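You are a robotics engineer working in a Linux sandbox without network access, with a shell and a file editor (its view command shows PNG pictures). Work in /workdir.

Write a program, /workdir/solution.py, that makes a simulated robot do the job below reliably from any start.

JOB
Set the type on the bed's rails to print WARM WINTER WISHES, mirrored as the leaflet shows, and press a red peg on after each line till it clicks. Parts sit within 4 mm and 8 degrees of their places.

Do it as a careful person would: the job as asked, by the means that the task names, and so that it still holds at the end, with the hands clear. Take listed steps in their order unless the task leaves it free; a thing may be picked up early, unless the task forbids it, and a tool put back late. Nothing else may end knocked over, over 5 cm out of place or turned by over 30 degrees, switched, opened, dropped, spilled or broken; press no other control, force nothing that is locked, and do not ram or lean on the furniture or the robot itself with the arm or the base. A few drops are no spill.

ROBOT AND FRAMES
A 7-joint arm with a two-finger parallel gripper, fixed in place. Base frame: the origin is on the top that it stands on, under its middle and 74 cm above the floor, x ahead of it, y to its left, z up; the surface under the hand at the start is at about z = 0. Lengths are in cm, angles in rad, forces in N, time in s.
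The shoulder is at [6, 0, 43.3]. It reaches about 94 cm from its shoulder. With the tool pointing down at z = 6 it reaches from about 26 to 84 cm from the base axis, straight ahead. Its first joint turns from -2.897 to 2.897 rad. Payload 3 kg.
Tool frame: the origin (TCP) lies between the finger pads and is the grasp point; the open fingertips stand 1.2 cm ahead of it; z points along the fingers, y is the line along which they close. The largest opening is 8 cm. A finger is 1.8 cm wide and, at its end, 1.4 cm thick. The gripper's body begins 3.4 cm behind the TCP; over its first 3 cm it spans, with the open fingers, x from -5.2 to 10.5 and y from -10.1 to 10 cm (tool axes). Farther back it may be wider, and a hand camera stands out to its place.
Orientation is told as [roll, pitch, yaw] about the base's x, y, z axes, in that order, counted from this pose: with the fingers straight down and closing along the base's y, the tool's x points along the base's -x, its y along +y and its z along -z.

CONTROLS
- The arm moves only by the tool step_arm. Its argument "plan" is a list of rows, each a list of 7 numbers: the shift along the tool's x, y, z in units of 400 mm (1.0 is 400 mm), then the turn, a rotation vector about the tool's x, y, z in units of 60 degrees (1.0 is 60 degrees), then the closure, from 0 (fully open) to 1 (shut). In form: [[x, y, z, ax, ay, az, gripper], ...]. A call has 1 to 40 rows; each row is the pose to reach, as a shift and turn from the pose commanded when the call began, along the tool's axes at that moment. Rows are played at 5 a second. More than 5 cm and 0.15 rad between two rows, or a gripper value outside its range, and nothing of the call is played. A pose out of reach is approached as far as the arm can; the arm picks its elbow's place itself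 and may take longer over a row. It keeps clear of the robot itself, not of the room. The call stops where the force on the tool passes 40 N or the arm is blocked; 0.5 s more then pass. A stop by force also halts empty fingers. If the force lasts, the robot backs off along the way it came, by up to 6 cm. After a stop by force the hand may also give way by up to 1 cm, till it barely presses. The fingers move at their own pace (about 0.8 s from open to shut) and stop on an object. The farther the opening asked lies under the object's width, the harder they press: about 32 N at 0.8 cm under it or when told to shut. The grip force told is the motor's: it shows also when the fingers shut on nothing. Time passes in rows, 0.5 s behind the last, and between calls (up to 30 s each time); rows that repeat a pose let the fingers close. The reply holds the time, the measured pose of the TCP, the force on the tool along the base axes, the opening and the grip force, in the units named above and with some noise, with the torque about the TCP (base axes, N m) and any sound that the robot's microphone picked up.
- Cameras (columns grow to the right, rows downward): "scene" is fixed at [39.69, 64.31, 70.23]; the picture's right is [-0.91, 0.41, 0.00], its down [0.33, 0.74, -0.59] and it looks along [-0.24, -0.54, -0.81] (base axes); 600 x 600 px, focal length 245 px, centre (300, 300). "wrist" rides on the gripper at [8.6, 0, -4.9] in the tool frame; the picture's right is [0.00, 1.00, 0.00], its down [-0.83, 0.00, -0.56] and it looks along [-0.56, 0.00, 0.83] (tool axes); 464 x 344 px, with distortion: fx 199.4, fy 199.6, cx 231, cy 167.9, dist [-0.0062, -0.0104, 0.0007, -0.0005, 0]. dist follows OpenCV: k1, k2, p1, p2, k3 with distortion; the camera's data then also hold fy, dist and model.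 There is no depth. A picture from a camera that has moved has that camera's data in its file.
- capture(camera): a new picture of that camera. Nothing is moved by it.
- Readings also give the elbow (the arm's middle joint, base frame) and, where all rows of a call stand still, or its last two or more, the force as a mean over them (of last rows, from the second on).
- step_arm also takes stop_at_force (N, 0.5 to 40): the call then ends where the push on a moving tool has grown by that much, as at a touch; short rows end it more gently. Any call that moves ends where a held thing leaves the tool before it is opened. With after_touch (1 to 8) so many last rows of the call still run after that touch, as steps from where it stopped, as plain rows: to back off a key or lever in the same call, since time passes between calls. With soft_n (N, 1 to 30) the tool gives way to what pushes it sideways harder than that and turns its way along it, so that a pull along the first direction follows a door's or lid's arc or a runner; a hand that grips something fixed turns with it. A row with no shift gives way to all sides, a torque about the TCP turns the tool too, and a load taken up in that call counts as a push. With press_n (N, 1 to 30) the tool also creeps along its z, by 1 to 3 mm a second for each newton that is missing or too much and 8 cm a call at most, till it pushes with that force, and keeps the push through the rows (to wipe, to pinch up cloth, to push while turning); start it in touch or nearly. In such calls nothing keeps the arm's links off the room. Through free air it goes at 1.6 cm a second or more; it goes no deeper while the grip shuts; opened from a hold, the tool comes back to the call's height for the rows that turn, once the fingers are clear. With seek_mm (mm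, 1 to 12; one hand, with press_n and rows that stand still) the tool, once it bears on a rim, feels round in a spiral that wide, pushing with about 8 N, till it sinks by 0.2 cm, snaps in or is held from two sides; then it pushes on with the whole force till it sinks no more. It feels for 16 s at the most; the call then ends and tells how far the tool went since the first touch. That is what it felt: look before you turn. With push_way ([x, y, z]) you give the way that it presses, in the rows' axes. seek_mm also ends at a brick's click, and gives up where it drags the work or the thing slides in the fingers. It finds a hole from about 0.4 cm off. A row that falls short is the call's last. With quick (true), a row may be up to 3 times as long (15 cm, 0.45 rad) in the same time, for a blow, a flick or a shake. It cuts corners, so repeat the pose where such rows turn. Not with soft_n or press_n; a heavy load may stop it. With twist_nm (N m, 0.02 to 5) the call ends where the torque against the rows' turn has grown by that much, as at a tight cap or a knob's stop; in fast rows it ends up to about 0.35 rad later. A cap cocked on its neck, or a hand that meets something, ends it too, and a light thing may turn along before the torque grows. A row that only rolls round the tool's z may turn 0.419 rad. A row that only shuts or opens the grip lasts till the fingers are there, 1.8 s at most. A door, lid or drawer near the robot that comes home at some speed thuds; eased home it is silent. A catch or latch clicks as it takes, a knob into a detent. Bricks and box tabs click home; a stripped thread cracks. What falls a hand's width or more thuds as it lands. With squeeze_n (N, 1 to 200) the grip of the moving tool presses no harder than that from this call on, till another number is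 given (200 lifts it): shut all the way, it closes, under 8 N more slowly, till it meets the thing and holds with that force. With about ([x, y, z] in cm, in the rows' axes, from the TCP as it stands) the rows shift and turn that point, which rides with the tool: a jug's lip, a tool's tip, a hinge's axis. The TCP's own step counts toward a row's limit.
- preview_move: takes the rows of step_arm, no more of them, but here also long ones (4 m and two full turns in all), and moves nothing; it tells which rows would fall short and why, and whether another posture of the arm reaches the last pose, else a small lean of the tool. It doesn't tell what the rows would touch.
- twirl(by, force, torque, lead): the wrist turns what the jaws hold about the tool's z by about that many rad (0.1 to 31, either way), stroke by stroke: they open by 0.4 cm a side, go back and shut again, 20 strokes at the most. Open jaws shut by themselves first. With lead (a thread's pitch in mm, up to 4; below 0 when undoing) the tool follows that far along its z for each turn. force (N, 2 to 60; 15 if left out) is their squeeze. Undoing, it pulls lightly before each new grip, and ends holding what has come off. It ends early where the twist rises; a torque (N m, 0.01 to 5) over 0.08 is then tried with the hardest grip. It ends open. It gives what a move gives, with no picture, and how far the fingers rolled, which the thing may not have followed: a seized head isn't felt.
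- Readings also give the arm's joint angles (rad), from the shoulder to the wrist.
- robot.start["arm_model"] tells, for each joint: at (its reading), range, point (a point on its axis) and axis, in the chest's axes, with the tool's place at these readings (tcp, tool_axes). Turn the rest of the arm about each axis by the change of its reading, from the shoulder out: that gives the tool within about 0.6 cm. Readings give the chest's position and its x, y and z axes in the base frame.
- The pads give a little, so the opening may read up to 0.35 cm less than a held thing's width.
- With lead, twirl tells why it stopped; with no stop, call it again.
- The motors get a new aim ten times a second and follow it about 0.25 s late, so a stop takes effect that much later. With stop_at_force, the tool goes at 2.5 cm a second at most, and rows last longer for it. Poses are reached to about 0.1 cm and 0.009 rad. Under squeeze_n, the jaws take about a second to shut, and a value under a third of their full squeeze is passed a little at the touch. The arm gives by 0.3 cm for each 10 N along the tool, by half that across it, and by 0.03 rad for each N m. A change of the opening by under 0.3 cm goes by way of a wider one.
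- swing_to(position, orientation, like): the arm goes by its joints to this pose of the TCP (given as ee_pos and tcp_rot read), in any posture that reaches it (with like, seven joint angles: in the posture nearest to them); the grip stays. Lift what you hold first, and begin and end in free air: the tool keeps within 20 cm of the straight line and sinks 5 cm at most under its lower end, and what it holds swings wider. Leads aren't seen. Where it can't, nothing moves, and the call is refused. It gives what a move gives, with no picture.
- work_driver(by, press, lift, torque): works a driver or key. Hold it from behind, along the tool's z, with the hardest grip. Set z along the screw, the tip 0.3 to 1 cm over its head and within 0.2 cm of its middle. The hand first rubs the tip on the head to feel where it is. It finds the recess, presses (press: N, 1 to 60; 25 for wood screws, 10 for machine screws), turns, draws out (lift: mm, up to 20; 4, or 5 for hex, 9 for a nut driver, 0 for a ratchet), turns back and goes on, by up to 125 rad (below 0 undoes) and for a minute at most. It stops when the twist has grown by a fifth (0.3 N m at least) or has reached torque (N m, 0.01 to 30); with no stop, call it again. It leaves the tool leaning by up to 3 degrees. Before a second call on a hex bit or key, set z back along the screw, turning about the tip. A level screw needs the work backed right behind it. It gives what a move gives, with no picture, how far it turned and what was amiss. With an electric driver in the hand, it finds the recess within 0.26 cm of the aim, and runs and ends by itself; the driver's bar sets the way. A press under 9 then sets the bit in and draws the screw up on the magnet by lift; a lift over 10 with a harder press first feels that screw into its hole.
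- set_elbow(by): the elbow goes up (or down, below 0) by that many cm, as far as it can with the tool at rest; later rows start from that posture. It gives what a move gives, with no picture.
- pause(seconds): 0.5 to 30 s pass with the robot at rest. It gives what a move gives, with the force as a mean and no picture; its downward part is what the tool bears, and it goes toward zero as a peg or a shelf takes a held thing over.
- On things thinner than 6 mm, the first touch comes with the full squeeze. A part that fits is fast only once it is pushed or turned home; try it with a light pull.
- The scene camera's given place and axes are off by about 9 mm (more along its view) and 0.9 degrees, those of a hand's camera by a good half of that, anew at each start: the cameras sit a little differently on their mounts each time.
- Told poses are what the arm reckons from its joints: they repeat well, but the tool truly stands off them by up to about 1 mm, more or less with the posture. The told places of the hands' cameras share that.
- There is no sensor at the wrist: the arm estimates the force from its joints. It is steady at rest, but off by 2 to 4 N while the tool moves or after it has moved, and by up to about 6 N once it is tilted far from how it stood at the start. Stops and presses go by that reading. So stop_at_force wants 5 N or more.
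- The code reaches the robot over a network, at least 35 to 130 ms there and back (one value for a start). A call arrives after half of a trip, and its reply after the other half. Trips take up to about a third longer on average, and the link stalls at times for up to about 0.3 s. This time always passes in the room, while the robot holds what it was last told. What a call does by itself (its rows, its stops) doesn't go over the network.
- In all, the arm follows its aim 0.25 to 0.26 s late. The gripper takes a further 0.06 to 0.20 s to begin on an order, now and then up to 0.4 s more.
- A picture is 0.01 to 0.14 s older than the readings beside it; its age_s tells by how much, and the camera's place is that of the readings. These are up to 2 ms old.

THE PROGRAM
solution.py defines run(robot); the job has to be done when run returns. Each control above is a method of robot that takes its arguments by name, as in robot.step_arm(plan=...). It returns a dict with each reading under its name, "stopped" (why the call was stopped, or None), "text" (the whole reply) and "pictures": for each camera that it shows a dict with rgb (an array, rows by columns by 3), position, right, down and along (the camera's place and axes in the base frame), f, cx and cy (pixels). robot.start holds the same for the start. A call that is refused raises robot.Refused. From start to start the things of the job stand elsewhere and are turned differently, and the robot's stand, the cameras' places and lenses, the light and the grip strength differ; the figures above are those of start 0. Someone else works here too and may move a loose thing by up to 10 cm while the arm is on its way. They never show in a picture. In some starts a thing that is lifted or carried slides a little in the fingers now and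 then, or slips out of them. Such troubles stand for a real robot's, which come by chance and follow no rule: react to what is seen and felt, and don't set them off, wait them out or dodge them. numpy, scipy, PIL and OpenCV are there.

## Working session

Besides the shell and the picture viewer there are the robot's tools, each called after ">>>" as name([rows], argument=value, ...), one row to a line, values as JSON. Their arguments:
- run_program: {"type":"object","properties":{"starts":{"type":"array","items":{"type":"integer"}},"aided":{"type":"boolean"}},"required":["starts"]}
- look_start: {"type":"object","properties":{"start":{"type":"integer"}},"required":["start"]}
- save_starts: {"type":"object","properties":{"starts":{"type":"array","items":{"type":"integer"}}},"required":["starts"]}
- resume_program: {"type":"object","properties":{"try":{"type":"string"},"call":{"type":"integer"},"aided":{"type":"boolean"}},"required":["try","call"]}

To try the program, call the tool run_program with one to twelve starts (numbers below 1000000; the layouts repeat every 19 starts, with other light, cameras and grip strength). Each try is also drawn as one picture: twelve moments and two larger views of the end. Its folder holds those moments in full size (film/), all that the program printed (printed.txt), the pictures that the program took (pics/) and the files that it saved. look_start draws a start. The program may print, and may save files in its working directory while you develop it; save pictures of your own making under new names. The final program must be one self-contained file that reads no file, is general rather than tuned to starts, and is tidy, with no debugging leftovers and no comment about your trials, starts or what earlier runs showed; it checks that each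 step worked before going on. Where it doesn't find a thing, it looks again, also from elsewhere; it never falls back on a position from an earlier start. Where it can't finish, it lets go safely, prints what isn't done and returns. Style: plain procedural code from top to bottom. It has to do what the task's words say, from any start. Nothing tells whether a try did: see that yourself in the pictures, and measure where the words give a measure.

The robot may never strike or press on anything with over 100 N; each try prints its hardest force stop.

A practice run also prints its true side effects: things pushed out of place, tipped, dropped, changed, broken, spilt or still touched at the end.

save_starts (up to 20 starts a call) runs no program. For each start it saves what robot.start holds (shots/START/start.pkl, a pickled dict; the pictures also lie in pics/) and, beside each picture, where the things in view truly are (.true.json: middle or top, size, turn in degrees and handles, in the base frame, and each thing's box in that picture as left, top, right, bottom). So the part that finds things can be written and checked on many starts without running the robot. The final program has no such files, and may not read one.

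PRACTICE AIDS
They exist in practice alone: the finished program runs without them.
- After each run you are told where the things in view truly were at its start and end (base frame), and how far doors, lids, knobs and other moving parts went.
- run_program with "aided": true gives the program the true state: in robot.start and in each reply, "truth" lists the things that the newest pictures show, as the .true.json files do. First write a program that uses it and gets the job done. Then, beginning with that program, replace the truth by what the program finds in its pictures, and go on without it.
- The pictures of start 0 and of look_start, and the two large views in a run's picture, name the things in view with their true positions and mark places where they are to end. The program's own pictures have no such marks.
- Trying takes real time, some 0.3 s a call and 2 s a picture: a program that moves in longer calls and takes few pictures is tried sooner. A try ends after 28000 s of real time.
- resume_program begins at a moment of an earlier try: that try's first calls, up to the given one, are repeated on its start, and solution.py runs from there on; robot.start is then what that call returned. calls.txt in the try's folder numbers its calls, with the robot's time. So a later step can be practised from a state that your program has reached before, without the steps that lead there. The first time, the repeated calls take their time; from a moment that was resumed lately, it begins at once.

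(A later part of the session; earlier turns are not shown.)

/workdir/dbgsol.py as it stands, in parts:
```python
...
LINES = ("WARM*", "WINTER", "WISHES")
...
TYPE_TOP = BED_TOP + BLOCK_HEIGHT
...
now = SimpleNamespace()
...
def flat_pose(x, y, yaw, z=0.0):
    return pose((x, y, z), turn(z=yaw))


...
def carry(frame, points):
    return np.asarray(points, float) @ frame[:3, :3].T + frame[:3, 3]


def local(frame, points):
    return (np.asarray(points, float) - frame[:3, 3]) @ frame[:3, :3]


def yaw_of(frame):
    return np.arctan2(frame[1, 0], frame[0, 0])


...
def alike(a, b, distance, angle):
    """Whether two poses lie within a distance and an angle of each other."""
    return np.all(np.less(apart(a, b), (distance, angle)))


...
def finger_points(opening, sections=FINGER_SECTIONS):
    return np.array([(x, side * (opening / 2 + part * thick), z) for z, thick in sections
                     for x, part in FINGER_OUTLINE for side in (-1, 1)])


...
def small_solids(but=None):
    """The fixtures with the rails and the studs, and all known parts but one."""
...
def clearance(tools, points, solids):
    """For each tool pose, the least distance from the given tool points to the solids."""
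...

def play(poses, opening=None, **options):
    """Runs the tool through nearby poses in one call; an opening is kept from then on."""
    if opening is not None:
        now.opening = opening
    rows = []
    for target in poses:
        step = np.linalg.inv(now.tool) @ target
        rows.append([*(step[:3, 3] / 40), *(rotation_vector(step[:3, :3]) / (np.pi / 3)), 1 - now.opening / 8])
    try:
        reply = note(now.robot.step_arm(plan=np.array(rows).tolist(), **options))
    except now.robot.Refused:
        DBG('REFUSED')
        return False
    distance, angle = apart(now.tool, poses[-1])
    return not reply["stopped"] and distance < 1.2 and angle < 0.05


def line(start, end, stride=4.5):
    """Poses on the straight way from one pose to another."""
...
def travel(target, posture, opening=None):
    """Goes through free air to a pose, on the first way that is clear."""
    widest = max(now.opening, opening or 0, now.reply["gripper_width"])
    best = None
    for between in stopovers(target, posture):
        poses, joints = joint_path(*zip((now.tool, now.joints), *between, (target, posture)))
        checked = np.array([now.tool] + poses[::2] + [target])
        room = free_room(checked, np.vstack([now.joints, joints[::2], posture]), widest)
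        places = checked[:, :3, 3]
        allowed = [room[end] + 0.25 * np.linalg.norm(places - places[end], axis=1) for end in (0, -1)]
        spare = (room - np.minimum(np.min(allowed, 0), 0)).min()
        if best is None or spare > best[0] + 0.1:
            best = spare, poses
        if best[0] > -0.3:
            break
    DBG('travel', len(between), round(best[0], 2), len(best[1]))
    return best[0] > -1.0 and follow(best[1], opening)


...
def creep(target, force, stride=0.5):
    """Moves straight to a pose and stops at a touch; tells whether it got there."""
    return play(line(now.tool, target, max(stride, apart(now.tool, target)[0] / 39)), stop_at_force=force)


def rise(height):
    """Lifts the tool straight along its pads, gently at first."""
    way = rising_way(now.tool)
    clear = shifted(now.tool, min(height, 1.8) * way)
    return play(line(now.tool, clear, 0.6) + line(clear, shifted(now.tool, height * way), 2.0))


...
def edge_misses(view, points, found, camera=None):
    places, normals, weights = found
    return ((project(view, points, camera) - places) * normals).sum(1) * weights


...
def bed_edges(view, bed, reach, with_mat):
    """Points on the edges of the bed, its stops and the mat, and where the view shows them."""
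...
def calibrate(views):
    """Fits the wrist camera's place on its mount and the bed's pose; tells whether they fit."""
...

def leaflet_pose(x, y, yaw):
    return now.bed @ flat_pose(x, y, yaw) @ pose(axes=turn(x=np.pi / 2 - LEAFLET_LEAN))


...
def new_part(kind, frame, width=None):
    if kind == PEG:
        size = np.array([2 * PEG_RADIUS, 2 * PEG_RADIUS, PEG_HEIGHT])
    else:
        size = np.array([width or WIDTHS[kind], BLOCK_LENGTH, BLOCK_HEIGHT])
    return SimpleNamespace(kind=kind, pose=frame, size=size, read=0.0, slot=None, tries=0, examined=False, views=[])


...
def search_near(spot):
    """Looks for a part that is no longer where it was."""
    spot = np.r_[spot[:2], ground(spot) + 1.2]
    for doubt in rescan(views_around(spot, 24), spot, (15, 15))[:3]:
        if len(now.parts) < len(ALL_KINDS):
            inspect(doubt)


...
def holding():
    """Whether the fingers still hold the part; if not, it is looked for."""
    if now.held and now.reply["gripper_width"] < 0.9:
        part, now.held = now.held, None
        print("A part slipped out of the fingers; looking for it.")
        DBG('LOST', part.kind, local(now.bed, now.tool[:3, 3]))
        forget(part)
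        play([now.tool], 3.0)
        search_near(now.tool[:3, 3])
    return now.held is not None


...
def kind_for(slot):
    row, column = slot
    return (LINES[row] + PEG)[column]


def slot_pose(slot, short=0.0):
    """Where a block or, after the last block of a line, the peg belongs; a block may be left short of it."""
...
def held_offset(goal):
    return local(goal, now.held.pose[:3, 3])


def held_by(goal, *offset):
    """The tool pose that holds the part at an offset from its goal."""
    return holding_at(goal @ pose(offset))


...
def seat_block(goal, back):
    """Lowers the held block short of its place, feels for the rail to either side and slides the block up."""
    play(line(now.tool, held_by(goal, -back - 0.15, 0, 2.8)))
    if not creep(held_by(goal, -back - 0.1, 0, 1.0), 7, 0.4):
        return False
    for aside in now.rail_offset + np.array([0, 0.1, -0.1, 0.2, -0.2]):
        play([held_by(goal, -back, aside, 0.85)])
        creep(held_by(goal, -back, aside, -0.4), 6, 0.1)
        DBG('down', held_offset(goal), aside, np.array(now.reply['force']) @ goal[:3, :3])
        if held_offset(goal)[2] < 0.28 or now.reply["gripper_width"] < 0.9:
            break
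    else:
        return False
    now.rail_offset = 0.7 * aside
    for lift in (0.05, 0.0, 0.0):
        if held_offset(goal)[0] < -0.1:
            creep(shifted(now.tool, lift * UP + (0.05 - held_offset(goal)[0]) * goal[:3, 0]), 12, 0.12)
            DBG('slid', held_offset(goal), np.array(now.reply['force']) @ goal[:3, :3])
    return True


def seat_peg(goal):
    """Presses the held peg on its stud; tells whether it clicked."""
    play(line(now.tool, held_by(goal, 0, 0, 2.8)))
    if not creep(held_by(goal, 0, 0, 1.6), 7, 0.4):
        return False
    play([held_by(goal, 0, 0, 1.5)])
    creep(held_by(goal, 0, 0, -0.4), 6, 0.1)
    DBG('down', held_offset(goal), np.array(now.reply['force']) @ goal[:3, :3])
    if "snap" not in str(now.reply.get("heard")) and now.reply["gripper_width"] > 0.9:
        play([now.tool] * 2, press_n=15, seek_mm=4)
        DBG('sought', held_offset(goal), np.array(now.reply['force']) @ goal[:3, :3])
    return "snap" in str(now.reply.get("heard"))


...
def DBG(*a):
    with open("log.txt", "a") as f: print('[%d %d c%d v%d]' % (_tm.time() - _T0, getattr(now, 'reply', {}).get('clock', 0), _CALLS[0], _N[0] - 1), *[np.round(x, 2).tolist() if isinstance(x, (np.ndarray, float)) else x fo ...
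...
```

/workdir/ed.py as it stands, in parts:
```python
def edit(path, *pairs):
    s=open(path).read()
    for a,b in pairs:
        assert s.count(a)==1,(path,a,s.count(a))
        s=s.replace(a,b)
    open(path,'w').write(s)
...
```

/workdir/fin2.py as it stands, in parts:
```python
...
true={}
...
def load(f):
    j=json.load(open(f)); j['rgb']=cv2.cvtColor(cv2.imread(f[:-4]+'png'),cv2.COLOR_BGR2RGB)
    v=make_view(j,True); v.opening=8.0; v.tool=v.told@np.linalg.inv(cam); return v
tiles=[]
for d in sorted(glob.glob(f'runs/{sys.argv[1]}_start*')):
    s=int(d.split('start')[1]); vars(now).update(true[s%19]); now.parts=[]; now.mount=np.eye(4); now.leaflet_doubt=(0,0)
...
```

```bash
cd /workdir && export OMP_NUM_THREADS=1 OPENBLAS_NUM_THREADS=1; sed -n 1,75p src/60_parts.py; sed -n 485,570p src/60_parts.py; ls runs | grep 037; sed -n 205,240p runs/037_start727/calls.txt | cut -c1-260; cat runs/037_start727/printed.txt
```

```text
# ---------------------------------------------------------------- fitting a part to pictures

def new_part(kind, frame, width=None):
    if kind == PEG:
        size = np.array([2 * PEG_RADIUS, 2 * PEG_RADIUS, PEG_HEIGHT])
    else:
        size = np.array([width or WIDTHS[kind], BLOCK_LENGTH, BLOCK_HEIGHT])
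    return SimpleNamespace(kind=kind, pose=frame, size=size, read=0.0, slot=None, tries=0, examined=False, views=[])


def copy_at(part, frame):
    """A fresh part of the same kind and size at a pose."""
    return new_part(part.kind, frame, part.size[0])


def corners_of(part):
    if part.kind != PEG:
        return carry(part.pose, grid(*[(-half, half) for half in part.size / 2]))
    angles, ends = grid(np.radians(np.arange(0, 360, 15)), (-0.5, 0.5)).T
    return carry(part.pose, np.c_[np.cos(angles) * PEG_RADIUS, np.sin(angles) * PEG_RADIUS, ends * PEG_HEIGHT])


def ground(points):
    """The height of the table, the mat, the bed or the set type under points."""
    at = local(now.bed, points)[..., :2]
    on_mat = (np.abs(at - MAT_MIDDLE) < np.array(MAT_SIZE) / 2 + MAT_RIM).all(-1)
    height = np.where((np.abs(at) < np.array(BED_SIZE) / 2).all(-1), BED_TOP, on_mat * MAT_TOP)
    for part in now.parts:
        if part.slot and np.max(points[..., 2]) > TYPE_TOP - 0.5:
            over = (np.abs(local(part.pose, points)[..., :2]) < part.size[:2] / 2).all(-1)
            height = np.where(over & (points[..., 2] > TYPE_TOP - 0.5), TYPE_TOP, height)
    return height


def learn_wood(views):
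    """Notes the table's colour, against which all other colours are judged."""
    spots = carry(now.bed, grid(np.arange(-44, 44.0, 2), (-17, -14, -11, 20), [0]))
    seen = np.vstack([sample(view.rgb, project(view, spots))[sees(view, spots, 40)] for view in views])
    logs = np.log(seen + 10.0)
    now.wood = np.float32(np.median(logs - logs.mean(1, keepdims=True), 0))


def hue(view, mix):
    """A map of how far the picture's colour differs from the table's in one way."""
    if mix not in view.maps:
        logs = np.log(cv2.GaussianBlur(view.rgb.astype(np.float32), (0, 0), 0.7) + 10)
        view.maps[mix] = (logs - now.wood) @ np.float32(mix)
    return view.maps[mix]


def sees(view, points, within=100):
    eye = camera_of(view)[:3, 3]
    return (sample(open_view(view), project(view, points)) > 0.99) & (np.linalg.norm(points - eye, axis=-1) < within)


@lru_cache(None)
def part_edges(kind, width):
    """Points on a part's edges, with their directions, the normals of the two faces there and their sort."""
    rows = []

    def add(start, end, one, other, sort, spacing):
        points, directions, _ = edge_points([(start, end)], spacing, min(0.1, np.linalg.norm(end - start) / 4))
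        rows.extend((point, direction, one, other, (sort,) * 3) for point, direction in zip(points, directions))

    if kind == PEG:
        angles = np.radians(np.arange(0, 361, 10))
        ring, axis = np.c_[np.cos(angles), np.sin(angles), 0 * angles], UP * PEG_HEIGHT / 2
        foot, shoulder = PEG_RADIUS * ring - axis, PEG_RADIUS * ring + axis - PEG_CHAMFER * UP
        crown = (PEG_RADIUS - PEG_CHAMFER) * ring + axis
        for k, outward in enumerate(unit(ring[:-1] + ring[1:])):
            add(foot[k], shoulder[k], turn(z=-np.radians(10)) @ outward, outward, ROUND, 0.25)
            add(foot[k], foot[k + 1], -UP, outward, ROUND, 1)
            add(shoulder[k], shoulder[k + 1], outward, outward + UP, ROUND, 1)
        return best
    leans = [levels[0] @ pose(UP * 1.7, turn(z=heading) @ turn(y=0.4)) @ pose(UP * 1.1)
             for heading in np.arange(8) * np.pi / 4]
    blocks = [new_part(UNREAD, pose(axes=axes), width) for axes in rests for width in (1.3, 2.0, 2.4, 3.0)]
    best = weigh(letter_guesses(leans, views, 4) + shape_guesses(levels, views, blocks, 12))
    if not thorough or best and best.kind == UNREAD and best.worth > 0.7:
        return best
    weigh([new_part(UNREAD, guess.pose @ pose(axes=flip), width) for widths in ((1.3,), (2.2, 2.0, 2.4), (2.73, 3.0))
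           for guess in tumbled_guesses(spot, views, new_part(UNREAD, np.eye(4), widths[0]), 8)
           for width, flip in product(widths, rests[::3])])
    boxes = distinct([(part.worth, part) for part in tried if part.kind == UNREAD], 4)
    return read_letters([part.pose @ pose(UP * BLOCK_HEIGHT / 2) for part in boxes], 2)


def lively_spots(views, middle, reach):
    """Places near a point where the views show corners in the colours of parts that no known part explains."""
    xs, ys = (np.arange(-far, far, 0.4) + at for at, far in zip(local(now.bed, middle), reach))
    spots = carry(now.bed, grid(xs, ys, [0]))
    spots[:, 2] = ground(spots) + 1.3
    stops = [new_part(UNREAD, now.bed @ pose((STOP_FACE + 0.4, rail, BED_TOP + 0.3)), 0.8) for rail in RAILS]
    total, weight = np.zeros(len(spots)), 1e-9
    for view in views:
        eye = camera_of(view)[:3, 3]
        usable = (hue(view, WARM) > -0.1) | (hue(view, INK) > 0.2)
        usable = np.uint8(cv2.dilate(np.uint8(usable), np.ones((3, 3))) * open_view(view, 8))
        for part in now.parts + stops:
            grown = part.pose[:3, 3] + 1.25 * (corners_of(part) - part.pose[:3, 3])
            if (local(camera_of(view), grown)[:, 2] > 2).all():
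                cv2.fillConvexPoly(usable, cv2.convexHull(np.int32(project(view, grown))), 0)
        tensor = slopes_of(view, 0.8)
        tensor = tensor * (usable / (tensor[..., 0] + tensor[..., 2] + 0.3))[..., None]
        xx, xy, yy = cv2.split(cv2.GaussianBlur(tensor, (0, 0), 7))
        corners = (xx + yy) / 2 - np.hypot((xx - yy) / 2, xy)
        corners += cv2.GaussianBlur(usable * np.float32(hue(view, INK) > 0.2) / 3, (0, 0), 7)
        worth = (sees(view, spots, 42) & ~hidden(eye, spots, screens())) / np.sum((spots - eye) ** 2, 1) ** 2
        total, weight = total + worth * sample(corners, project(view, spots)), weight + worth
    lively = np.float32(total / weight).reshape(len(xs), len(ys))
    lively = cv2.GaussianBlur(lively, (0, 0), 1.2)
    peaks = ((lively == cv2.dilate(lively, np.ones((5, 5)))) & (lively > 0.08)).ravel()
    peaks &= distance_to(walls() + screens()[:1], spots) > 0.5
    order = np.argsort(-lively.ravel()[peaks])
    return spots[peaks][order], lively.ravel()[peaks][order]


def odd_spots(views):
    """Places over the bed where the views agree on something in the colours of a part that no known part explains."""
    xs, ys, zs = np.arange(-12, 12.1, 0.4), np.arange(-8, 8.1, 0.4), BED_TOP + np.arange(0.8, 4.3, 0.4)
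    spots = carry(now.bed, grid(xs, ys, zs))
    backdrop = carry(now.bed, grid((-14, 14), (-BED_SIZE[1] / 2, 10), [BED_TOP]))
    known = [corners_of(part) for part in now.parts]
    known += [carry(frame, grid(*zip(-half, half))) for frame, half in fixtures()[2:]]
    possible, fresh, count = distance_to(small_solids(), spots) > 0.5, 0, 0
    for view in views:
        coloured = np.float32((hue(view, WARM) > -0.2) | (hue(view, INK) > 0.2))
        bare = np.zeros(coloured.shape, np.uint8)
        for corners in [backdrop] + known:
            if (local(camera_of(view), corners)[:, 2] > 2).all():
                cv2.fillConvexPoly(bare, cv2.convexHull(np.int32(project(view, corners))), int(corners is backdrop))
        seen, pixels = sees(view, spots, 32), project(view, spots)
        possible = possible * np.where(seen, sample(cv2.GaussianBlur(coloured, (0, 0), 3), pixels), 1)
        fresh = fresh + seen * sample(cv2.GaussianBlur(coloured * cv2.erode(bare, np.ones((5, 5))), (0, 0), 3), pixels)
        count = count + seen
    odd = np.reshape(possible * fresh / np.maximum(count, 1) * (count > 1), (len(xs), len(ys), -1))
    odd = gaussian_filter(odd, 1.5).ravel()
    found = []
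    while odd.max() > 0.12 and len(found) < 3:
        found.append(spots[odd.argmax()])
        odd[np.linalg.norm(spots - found[-1], axis=1) < 3] = 0
    return found


def find_parts(views, middle, reach, also, thorough):
    """Adds the parts that the views show near a point or at the spots given; gives the places that stay unexplained."""
    known, doubts = -1, []
    while len(now.parts) > known:
        known, earlier, doubts = len(now.parts), doubts, []
        odd = odd_spots(views) if len(now.parts) < len(ALL_KINDS) else []
        for spot, liveliness in [*((spot, 1.0) for spot in odd + also), *zip(*lively_spots(views, middle, reach))]:
            if all(box_distance(solid_of(part), spot) > 0.3 for part in now.parts):
                tried = any(np.linalg.norm(spot - other) < 0.5 for other, _ in earlier)
                part = None if tried else identify(spot, views, (), thorough and len(now.parts) < len(ALL_KINDS))
                if part and part.worth > now.least_worth:
                    now.parts.append(part)
                else:
                    doubts.append((spot, liveliness))
    return [spot for spot, liveliness in doubts if liveliness > 0.15]
037_start724
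037_start725
037_start726
037_start727
037_start728
037_start729
037_start730
037_start731
037_start733
037_start734
037_start736
037_start738
205 330.8 s step_arm
206 331.6 s step_arm
207 333.2 s step_arm
208 334.0 s step_arm
209 336.3 s step_arm
210 337.1 s step_arm
211 339.4 s step_arm
212 340.2 s step_arm
213 342.0 s step_arm
214 342.8 s step_arm
215 345.1 s step_arm
216 345.9 s step_arm
217 347.8 s step_arm
218 349.2 s step_arm
219 350.2 s step_arm
220 350.3 s capture
221 351.6 s step_arm
222 352.4 s step_arm
223 354.4 s step_arm
224 355.3 s step_arm
225 358.4 s step_arm
226 360.0 s step_arm
227 361.2 s step_arm
228 363.0 s step_arm
229 363.1 s capture
230 366.6 s step_arm
231 366.9 s capture
232 375.9 s step_arm
233 376.0 s capture
234 379.1 s step_arm
235 379.1 s capture
236 382.3 s step_arm
237 382.5 s capture
238 395.1 s step_arm
239 395.3 s capture
240 399.0 s step_arm
A part slipped out of the fingers; looking for it.
The fingers missed a part; looking at it again.
The fingers missed a part; looking at it again.
The fingers missed a part; looking at it again.
The fingers missed a part; looking at it again.
The fingers missed a part; looking at it again.
The fingers missed a part; looking at it again.
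Not done: line 2, place 2 (I).
Not done: line 2, place 3 (N).
Not done: line 2, place 4 (T).
Not done: line 2, place 5 (E).
Not done: line 2, place 6 (R).
Not done: line 3, place 1 (W).
Not done: line 3, place 2 (I).
Not done: line 3, place 3 (S).
Not done: line 3, place 4 (H).
Not done: line 3, place 5 (E).
Not done: line 3, place 6 (S).
Not done: line 1, place 6 (red peg).
Not done: line 2, place 7 (red peg).
Not done: line 3, place 7 (red peg).
```

```bash
cd /workdir && export OMP_NUM_THREADS=1 OPENBLAS_NUM_THREADS=1; timeout 500 python3 fin2.py 037
```

```text
724 leaflet moved [0.6 0.3] o [ 0.06 -0.   -0.  ] o [ 0.06 -0.   -0.  ] o [ 0.06  0.   -0.01] S [-0.04 -0.03 -0.  ] S [-0.05 -0.06 -0.  ]
725 leaflet moved [0.7 0.2] o [ 0.06 -0.02 -0.  ] o [ 0.06 -0.01 -0.01] o [ 0.05 -0.02 -0.  ] S [-0.06 -0.07 -0.  ] S [-0.04  0.01 -0.01]
726 leaflet moved [0.6 0.3] o [ 0.05  0.03 -0.  ] o [ 0.03  0.01 -0.  ] o [ 0.03  0.04 -0.  ] S [-0.03 -0.02  0.  ] S [ 0.06 -0.04 -0.  ]
727 leaflet moved [0.8 0.2] o [ 0.04  0.05 -0.  ] o [ 0.12  0.04 -0.  ] o [ 0.1 -0.1  0. ] S [-0.07 -0.05  0.  ] S [ 0.06 -0.31  0.  ]
728 leaflet moved [0.6 0.3] o [ 0.07  0.01 -0.  ] o [ 0.06  0.   -0.01] o [ 0.06 -0.01 -0.01] S [ 0.02  0.03 -0.  ] S [ 0.11 -0.   -0.  ]
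729 leaflet moved [0.6 0.3] o [ 0.12  0.03 -0.01] o [ 0.1   0.03 -0.01] o [ 0.08  0.02 -0.01] S [-0.08  0.02 -0.  ] S [ 0.02 -0.01 -0.01]
730 leaflet moved [0.4 0.3] o [ 0.13 -0.03 -0.  ] o [ 0.14 -0.03 -0.  ] o [ 0.18 -0.02 -0.  ] S [ 0.06 -0.01  0.  ] S [-0.04  0.   -0.  ]
731 leaflet moved [0.7 0.2] o [ 0.14  0.05 -0.  ] o [ 0.13  0.02 -0.  ] o [ 0.09  0.02 -0.  ] S [ 0.08  0.04 -0.  ] S [ 0.1  -0.04  0.  ]
733 leaflet moved [0.7 0.4] o [ 0.03  0.01 -0.01] o [ 0.04 -0.01 -0.01] o [ 0.02 -0.02 -0.01] S [0.   0.03 0.  ] S [ 0.03 -0.06 -0.  ]
734 leaflet moved [0.6 0.3] o [ 0.19  0.05 -0.  ] o [ 0.18  0.01 -0.01] o [ 0.15  0.02 -0.01] S [ 0.08  0.04 -0.  ] S [-0.    0.06 -0.  ]
736 leaflet moved [-0.5  0.3] o [ 0.25  0.04 -0.01] o [ 0.24  0.02 -0.01] o [ 0.19  0.03 -0.01] S [ 0.09 -0.06  0.  ] S [ 0.11 -0.02 -0.  ]
738 leaflet moved [0.3 0.3] o [ 0.05  0.03 -0.  ] o [ 0.06 -0.01 -0.  ] o [ 0.05  0.01 -0.  ] S [ 0.04 -0.04 -0.  ] S [ 0.06 -0.02 -0.  ]
```

View /workdir/a.png

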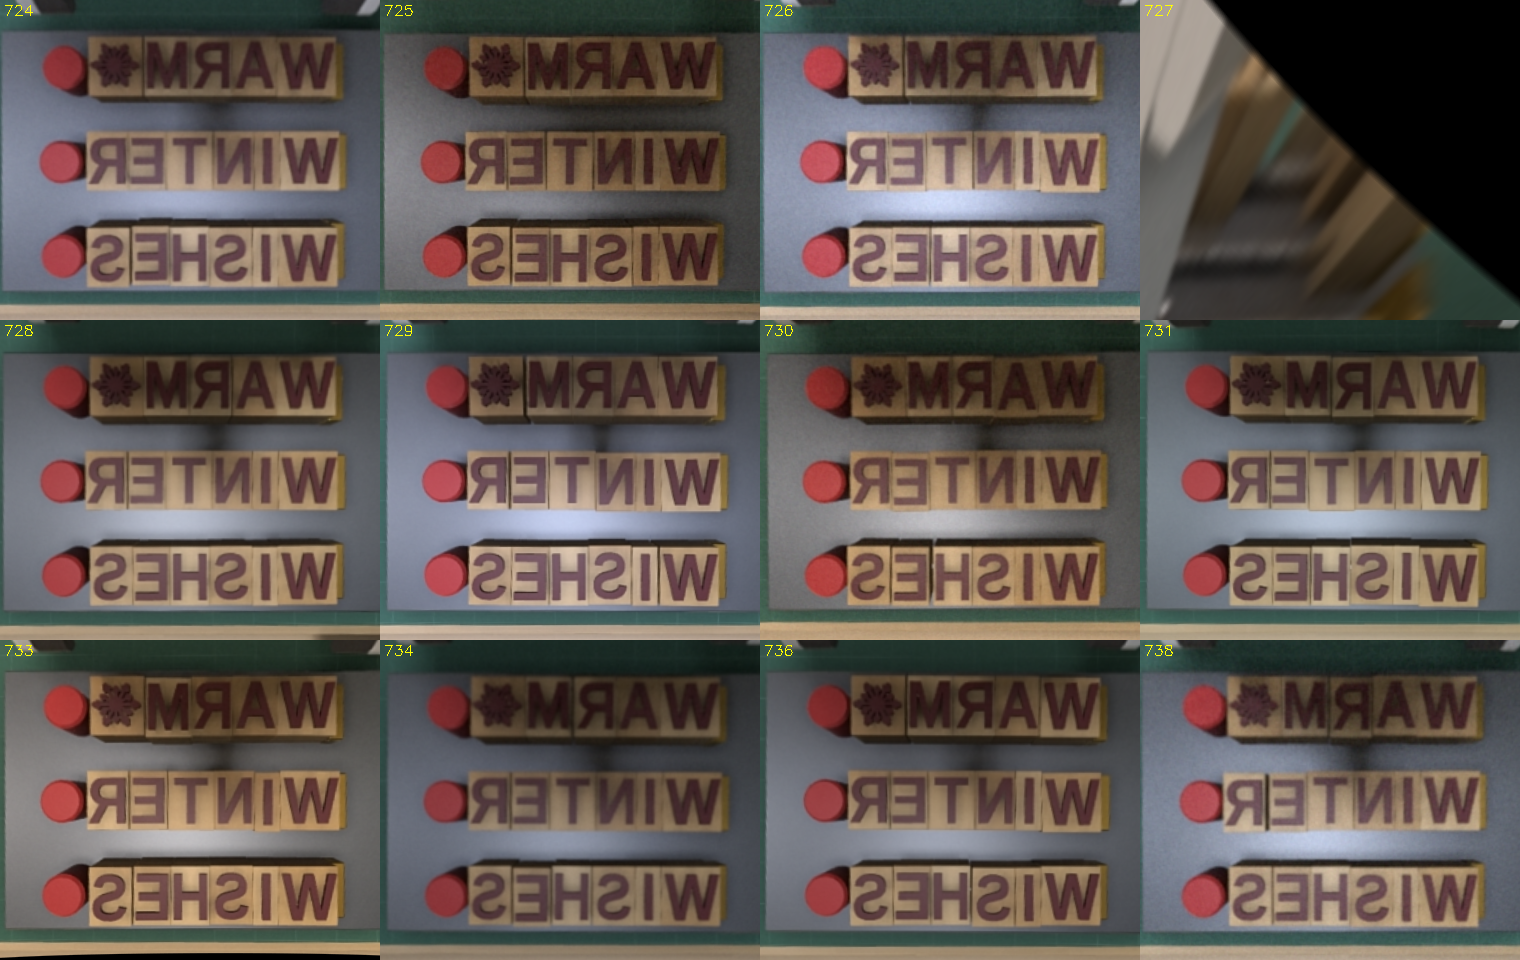

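```bash
cd /workdir && ls runs/037_start727 runs/037_start727/pics | head -150 | tr '\n' ' '; echo; sed -n 190,206p runs/037_start727/calls.txt; grep -n capture runs/037_start727/calls.txt | awk '{print NR, $0}' | sed -n 44,60p
```

```text
runs/037_start727: calls.txt film film.png pics printed.txt solution.py  runs/037_start727/pics: 000_scene.json 000_scene.png 000_wrist.json 000_wrist.png 002_wrist.json 002_wrist.png 005_wrist.json 005_wrist.png 007_wrist.json 007_wrist.png 010_wrist.json 010_wrist.png 012_wrist.json 012_wrist.png 015_wrist.json 015_wrist.png 017_wrist.json 017_wrist.png 019_wrist.json 019_wrist.png 022_wrist.json 022_wrist.png 024_wrist.json 024_wrist.png 026_wrist.json 026_wrist.png 029_wrist.json 029_wrist.png 031_wrist.json 031_wrist.png 033_wrist.json 033_wrist.png 035_wrist.json 035_wrist.png 038_wrist.json 038_wrist.png 042_wrist.json 042_wrist.png 055_wrist.json 055_wrist.png 070_wrist.json 070_wrist.png 072_wrist.json 072_wrist.png 076_wrist.json 076_wrist.png 079_wrist.json 079_wrist.png 086_wrist.json 086_wrist.png 088_wrist.json 088_wrist.png 091_wrist.json 091_wrist.png 094_wrist.json 094_wrist.png 100_wrist.json 100_wrist.png 104_wrist.json 104_wrist.png 109_wrist.json 109_wrist.png 112_wrist.json 112_wrist.png 114_wrist.json 114_wrist.png 116_wrist.json 116_wrist.png 123_wrist.json 123_wrist.png 133_wrist.json 133_wrist.png 135_wrist.json 135_wrist.png 144_wrist.json 144_wrist.png 154_wrist.json 154_wrist.png 157_wrist.json 157_wrist.png 164_wrist.json 164_wrist.png 174_wrist.json 174_wrist.png 177_wrist.json 177_wrist.png 179_wrist.json 179_wrist.png 182_wrist.json 182_wrist.png 185_wrist.json 185_wrist.png 198_wrist.json 198_wrist.png 207_wrist.json 207_wrist.png 211_wrist.json 211_wrist.png 218_wrist.json 218_wrist.png 228_wrist.json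 228_wrist.png 230_wrist.json 230_wrist.png 237_wrist.json 237_wrist.png 254_wrist.json 254_wrist.png 264_wrist.json 264_wrist.png 266_wrist.json 266_wrist.png 268_wrist.json 268_wrist.png 270_wrist.json 270_wrist.png 273_wrist.json 273_wrist.png 275_wrist.json 275_wrist.png 277_wrist.json 277_wrist.png 283_wrist.json 283_wrist.png 285_wrist.json 285_wrist.png 290_wrist.json 290_wrist.png 292_wrist.json 292_wrist.png 294_wrist.json 294_wrist.png 297_wrist.json 297_wrist.png 299_wrist.json 299_wrist.png 304_wrist.json 304_wrist.png 307_wrist.json 307_wrist.png 309_wrist.json 
190 308.9 s step_arm
191 310.5 s step_arm
192 313.2 s step_arm
193 314.2 s step_arm
194 315.7 s step_arm
195 317.5 s step_arm
196 317.6 s capture
197 321.1 s step_arm
198 321.2 s capture
199 322.2 s step_arm
200 324.2 s step_arm
201 325.5 s step_arm
202 327.1 s step_arm
203 329.6 s step_arm
204 329.7 s capture
205 330.8 s step_arm
206 331.6 s step_arm
44 157:157 257.5 s capture
45 168:168 278.0 s capture
46 177:177 289.4 s capture
47 180:180 294.0 s capture
48 187:187 304.3 s capture
49 196:196 317.6 s capture
50 198:198 321.2 s capture
51 204:204 329.7 s capture
52 220:220 350.3 s capture
53 229:229 363.1 s capture
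54 231:231 366.9 s capture
55 233:233 376.0 s capture
56 235:235 379.1 s capture
57 237:237 382.5 s capture
58 239:239 395.3 s capture
59 241:241 399.2 s capture
60 246:246 405.8 s capture
```

```bash
cd /workdir && python3 - <<'E'
import cv2,glob,numpy as np
fs=sorted(glob.glob('runs/037_start727/pics/*_wrist.png'),key=lambda f:int(f.split('/')[-1].split('_')[0]))
sel=fs[48:57]
t=[]
for f in sel:
    im=cv2.imread(f); cv2.putText(im,f.split('/')[-1][:3],(3,15),0,0.5,(0,255,255),1); t.append(im)
cv2.imwrite('a.png',np.vstack([np.hstack(t[k:k+3]) for k in (0,3,6)]))
E
```

```text
(no output)
```

View /workdir/a.png

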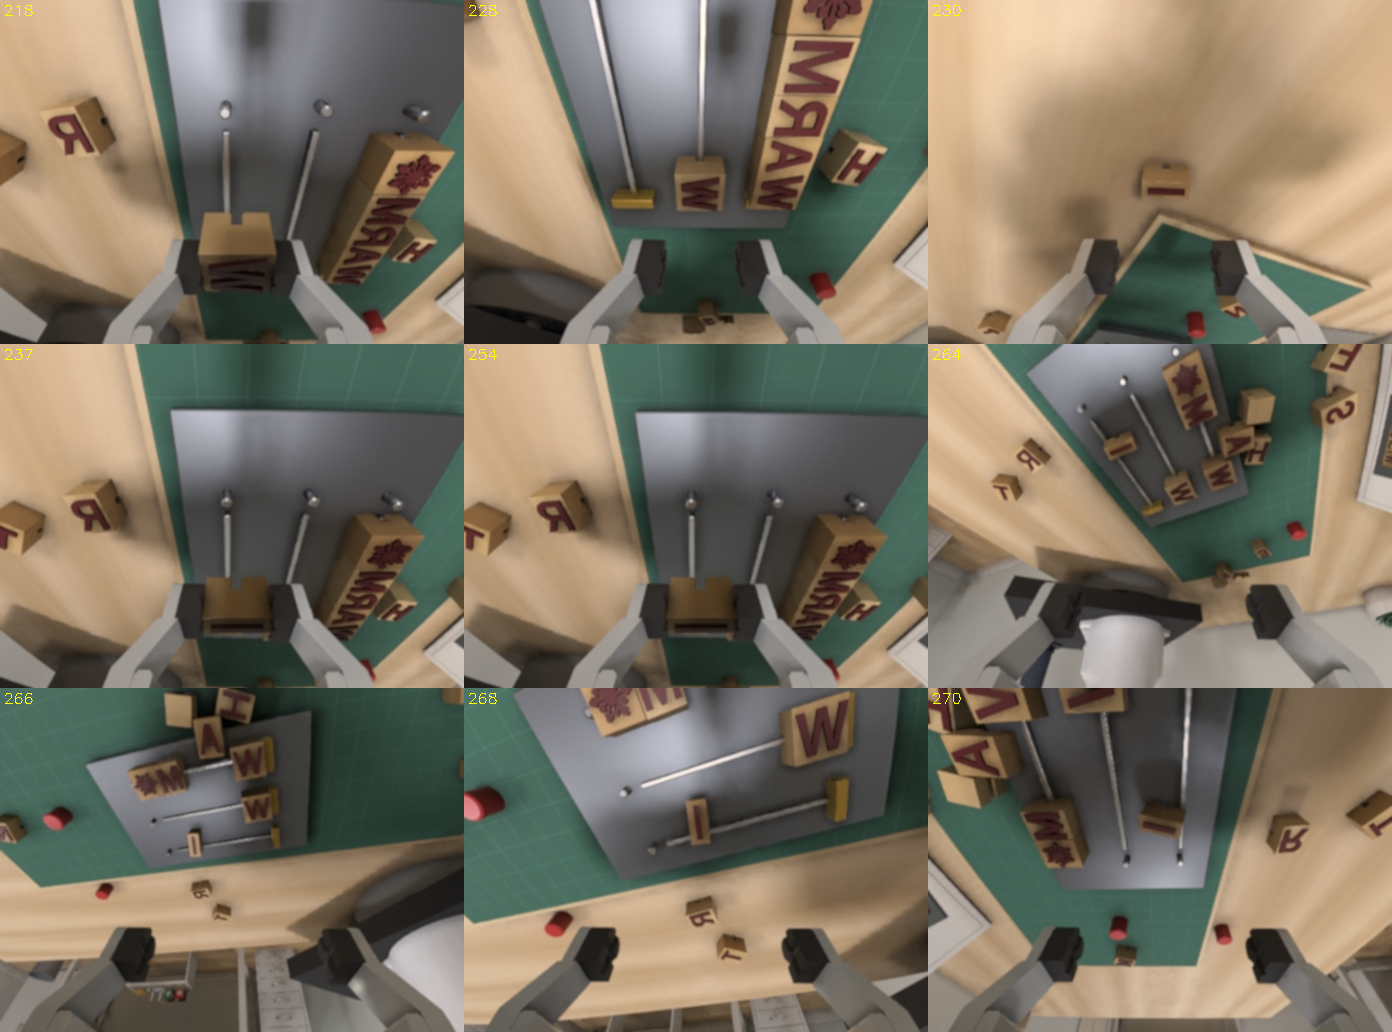

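```bash
cd /workdir && python3 - <<'E'
from ed import *
edit('src/30_move.py',
('''def play(poses, opening=None, **options):
    """Runs the tool through nearby poses in one call; an opening is kept from then on."""''',
'''def slipped():
    """Whether the fingers have shut on nothing while they should hold a part."""
    return now.held is not None and now.reply["gripper_width"] < 0.9


def play(poses, opening=None, **options):
    """Runs the tool through nearby poses in one call; an opening is kept from then on."""'''),
('''    return not reply["stopped"] and distance < 1.2 and angle < 0.05''',
 '''    return not reply["stopped"] and not slipped() and distance < 1.2 and angle < 0.05'''),
('''    widest = max(now.opening, opening or 0, now.reply["gripper_width"])
    best = None
''','''    widest = max(now.opening, opening or 0, now.reply["gripper_width"])
    swept = [finger_points(width) for width in np.arange(widest, now.reply["gripper_width"] + 0.5, -1.0)]
    if swept and clearance([now.tool], np.vstack(swept), small_solids())[0] < 0.3:
        DBG('LOW')
        rise(4.0)
    best = None
'''))
edit('src/80_hand.py',
('''    if now.held and now.reply["gripper_width"] < 0.9:
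        part, now.held''','''    if slipped():
        part, now.held'''),
('''        play([now.tool], 3.0)
        search_near(now.tool[:3, 3])''','''        if now.tool[2, 3] < TYPE_TOP + 3:
            rise(4.0)
        search_near(now.tool[:3, 3])'''),
('''    play(line(now.tool, held_by(goal, -back - 0.15, 0, 2.8)))
    if not creep(held_by(goal, -back - 0.1, 0, 1.0), 7, 0.4):
        return False''','''    play(line(now.tool, held_by(goal, -back - 0.15, 0, 2.8)))
    if slipped() or not creep(held_by(goal, -back - 0.1, 0, 1.0), 7, 0.4):
        return False'''),
('''        if held_offset(goal)[2] < 0.28 or now.reply["gripper_width"] < 0.9:
            break''','''        if slipped():
            return False
        if held_offset(goal)[2] < 0.28:
            break'''),
('''        if held_offset(goal)[0] < -0.1:
            creep''','''        if held_offset(goal)[0] < -0.1 and not slipped():
            creep'''),
('''    if not creep(held_by(goal, 0, 0, 1.6), 7, 0.4):''','''    if slipped() or not creep(held_by(goal, 0, 0, 1.6), 7, 0.4):'''),
('''and now.reply["gripper_width"] > 0.9:''','''and not slipped():'''),
)
edit('src/55_bed.py',
('''def leaflet_pose(x, y, yaw):
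    return now.bed @''','''def follow_bed(views):
    """Moves the bed, with the type that is set on it, to where the views show it; tells whether it had been pushed."""
    prior = values = np.r_[now.bed[:2, 3], yaw_of(now.bed)]
    for reach in (24, 14, 8, 4, 2, 2):
        seen = [(view, *bed_edges(view, flat_pose(*values), reach, False)) for view in views]
        fit = least_squares(lambda values: np.concatenate(
            [edge_misses(view, carry(flat_pose(*values), points), found) for view, points, found in seen]
            + [(values - prior) / (1, 1, 0.1)]), values, loss="soft_l1", f_scale=max(0.4, reach / 8))
        values = fit.x
    bed = flat_pose(*values)
    DBG('bed', local(now.bed, bed[:3, 3])[:2], np.degrees(values[2] - prior[2]), len(fit.fun), np.median(np.abs(fit.fun)))
    if len(fit.fun) < 80 or np.median(np.abs(fit.fun)) > 0.75 or alike(bed, now.bed, 0.1, 0.01):
        return False
    for part in now.parts:
        if part.slot:
            part.pose = bed @ np.linalg.inv(now.bed) @ part.pose
    now.bed = bed
    return True


def leaflet_pose(x, y, yaw):
    return now.bed @'''))
E
./build.sh; cp solution.py dbgsol.py; python3 final.py; cat t61.py | head -40
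```

```text
unused top ['follow_bed', 'run']
2094 lines; 0 over 120; max 120
import pickle, numpy as np, json, glob, cv2, sys
import dbgsol as S
from dbgsol import *
S.DBG=lambda *a: None
src=open('fin2.py').read(); exec(src[src.index('true={}'):src.index('tiles=[]')])
d=sys.argv[1]; s=int(d.split('start')[1]); vars(now).update(true[s%19])
fs=sorted(glob.glob(d+'/pics/*_wrist.json'),key=lambda f:int(f.split('/')[-1].split('_')[0]))
tiles=[]
for k in map(int,sys.argv[2:]):
    v=load(fs[k]); print(fs[k],np.round(local(now.bed,v.tool[:3,3]),2),np.round(now.bed[:3,:3].T@v.tool[:3,2],2))
    tiles.append(cv2.cvtColor(v.rgb,cv2.COLOR_RGB2BGR))
cv2.imwrite('a.png',np.vstack([np.hstack(tiles[k:k+3]) for k in range(0,len(tiles),3)]))
```

```bash
cd /workdir && export OMP_NUM_THREADS=1 OPENBLAS_NUM_THREADS=1; cat > t62.py <<'E'
import pickle, numpy as np, json, glob, cv2, sys
import dbgsol as S
from dbgsol import *
out=[]
S.DBG=lambda *a: out.append([np.round(x,2).tolist() if isinstance(x,(np.ndarray,float)) else x for x in a]) if a[0]=='bed' else None
src=open('fin2.py').read(); exec(src[src.index('true={}'):src.index('tiles=[]')])
for d in sorted(glob.glob(f'runs/{sys.argv[1]}')):
    s=int(d.split('start')[1]); vars(now).update(true[s%19]); now.parts=[]; now.mount=np.eye(4); now.leaflet_doubt=(0,0)
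    fs=sorted(glob.glob(d+'/pics/*_wrist.json'),key=lambda f:int(f.split('/')[-1].split('_')[0]))
    first=[load(f) for f in fs[1:17]]; calibrate(first); calibrate(first); bed=now.bed.copy()
    out.clear(); follow_bed(first[1:4]); now.bed=bed
    for r in range(3):
        for c in range(len(LINES[r])+1):
            p=new_part(kind_for((r,c)),slot_pose((r,c))); p.slot=(r,c); now.parts.append(p)
    follow_bed([load(f) for f in fs[-4:-1]])
    print(s,[o[1:] for o in out])
E
(python3 t62.py '036_start*' > t62a.txt &  python3 t62.py '037_start*' > t62b.txt; wait); cat t62a.txt t62b.txt
```

```text
704 [[[0.01, -0.01], 0.05, 272, 0.42], [[0.04, -0.05], 0.06, 186, 0.32]]
713 [[[0.0, 0.0], 0.01, 322, 0.29], [[0.05, -0.02], -0.03, 187, 0.29]]
714 [[[-0.03, -0.03], -0.02, 320, 0.33], [[0.07, -0.01], -0.03, 159, 0.23]]
715 [[[0.03, 0.0], 0.02, 306, 0.34], [[0.03, -0.05], 0.15, 164, 0.26]]
716 [[[0.0, -0.01], -0.06, 315, 0.36], [[0.1, 0.01], -0.12, 153, 0.43]]
717 [[[-0.01, -0.0], -0.03, 342, 0.28], [[0.02, -0.01], -0.01, 198, 0.26]]
718 [[[-0.02, -0.01], 0.07, 280, 0.45], [[0.1, -0.05], 0.3, 116, 0.31]]
719 [[[0.0, -0.01], 0.05, 318, 0.34], [[-0.02, -0.02], 0.02, 149, 0.41]]
720 [[[-0.02, -0.03], 0.01, 306, 0.36], [[0.1, -0.01], -0.28, 140, 0.32]]
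721 [[[-0.01, -0.01], -0.03, 333, 0.32], [[0.05, -0.04], 0.0, 161, 0.25]]
722 [[[0.01, -0.03], -0.04, 303, 0.35], [[0.03, -0.07], 0.3, 121, 0.24]]
723 [[[-0.0, -0.02], 0.04, 317, 0.4], [[-0.02, -0.04], 0.04, 154, 0.31]]
724 [[[-0.03, -0.02], 0.05, 269, 0.39], [[-0.01, -0.03], 0.06, 189, 0.34]]
725 [[[-0.0, 0.0], -0.05, 330, 0.34], [[0.06, -0.05], 0.02, 174, 0.31]]
726 [[[0.01, -0.02], 0.03, 339, 0.39], [[0.04, -0.0], 0.04, 192, 0.25]]
727 [[[-0.02, -0.01], 0.04, 324, 0.53], [[-0.09, 1.12], 1.79, 126, 0.63]]
728 [[[-0.0, -0.01], 0.07, 334, 0.32], [[0.01, 0.01], 0.07, 163, 0.31]]
729 [[[-0.01, 0.0], -0.01, 335, 0.27], [[0.11, -0.01], -0.17, 161, 0.25]]
730 [[[0.01, -0.01], -0.06, 313, 0.41], [[0.13, 0.0], 0.17, 156, 0.37]]
731 [[[0.01, -0.01], -0.03, 316, 0.29], [[0.1, -0.01], -0.25, 160, 0.37]]
733 [[[0.01, -0.0], 0.01, 302, 0.31], [[0.02, -0.01], 0.02, 185, 0.28]]
734 [[[0.02, -0.01], -0.05, 319, 0.4], [[0.17, -0.02], -0.26, 166, 0.36]]
736 [[[0.0, -0.01], 0.07, 330, 0.28], [[0.2, -0.01], -0.3, 193, 0.26]]
738 [[[-0.01, -0.02], -0.02, 330, 0.38], [[0.04, -0.01], 0.02, 192, 0.38]]
```

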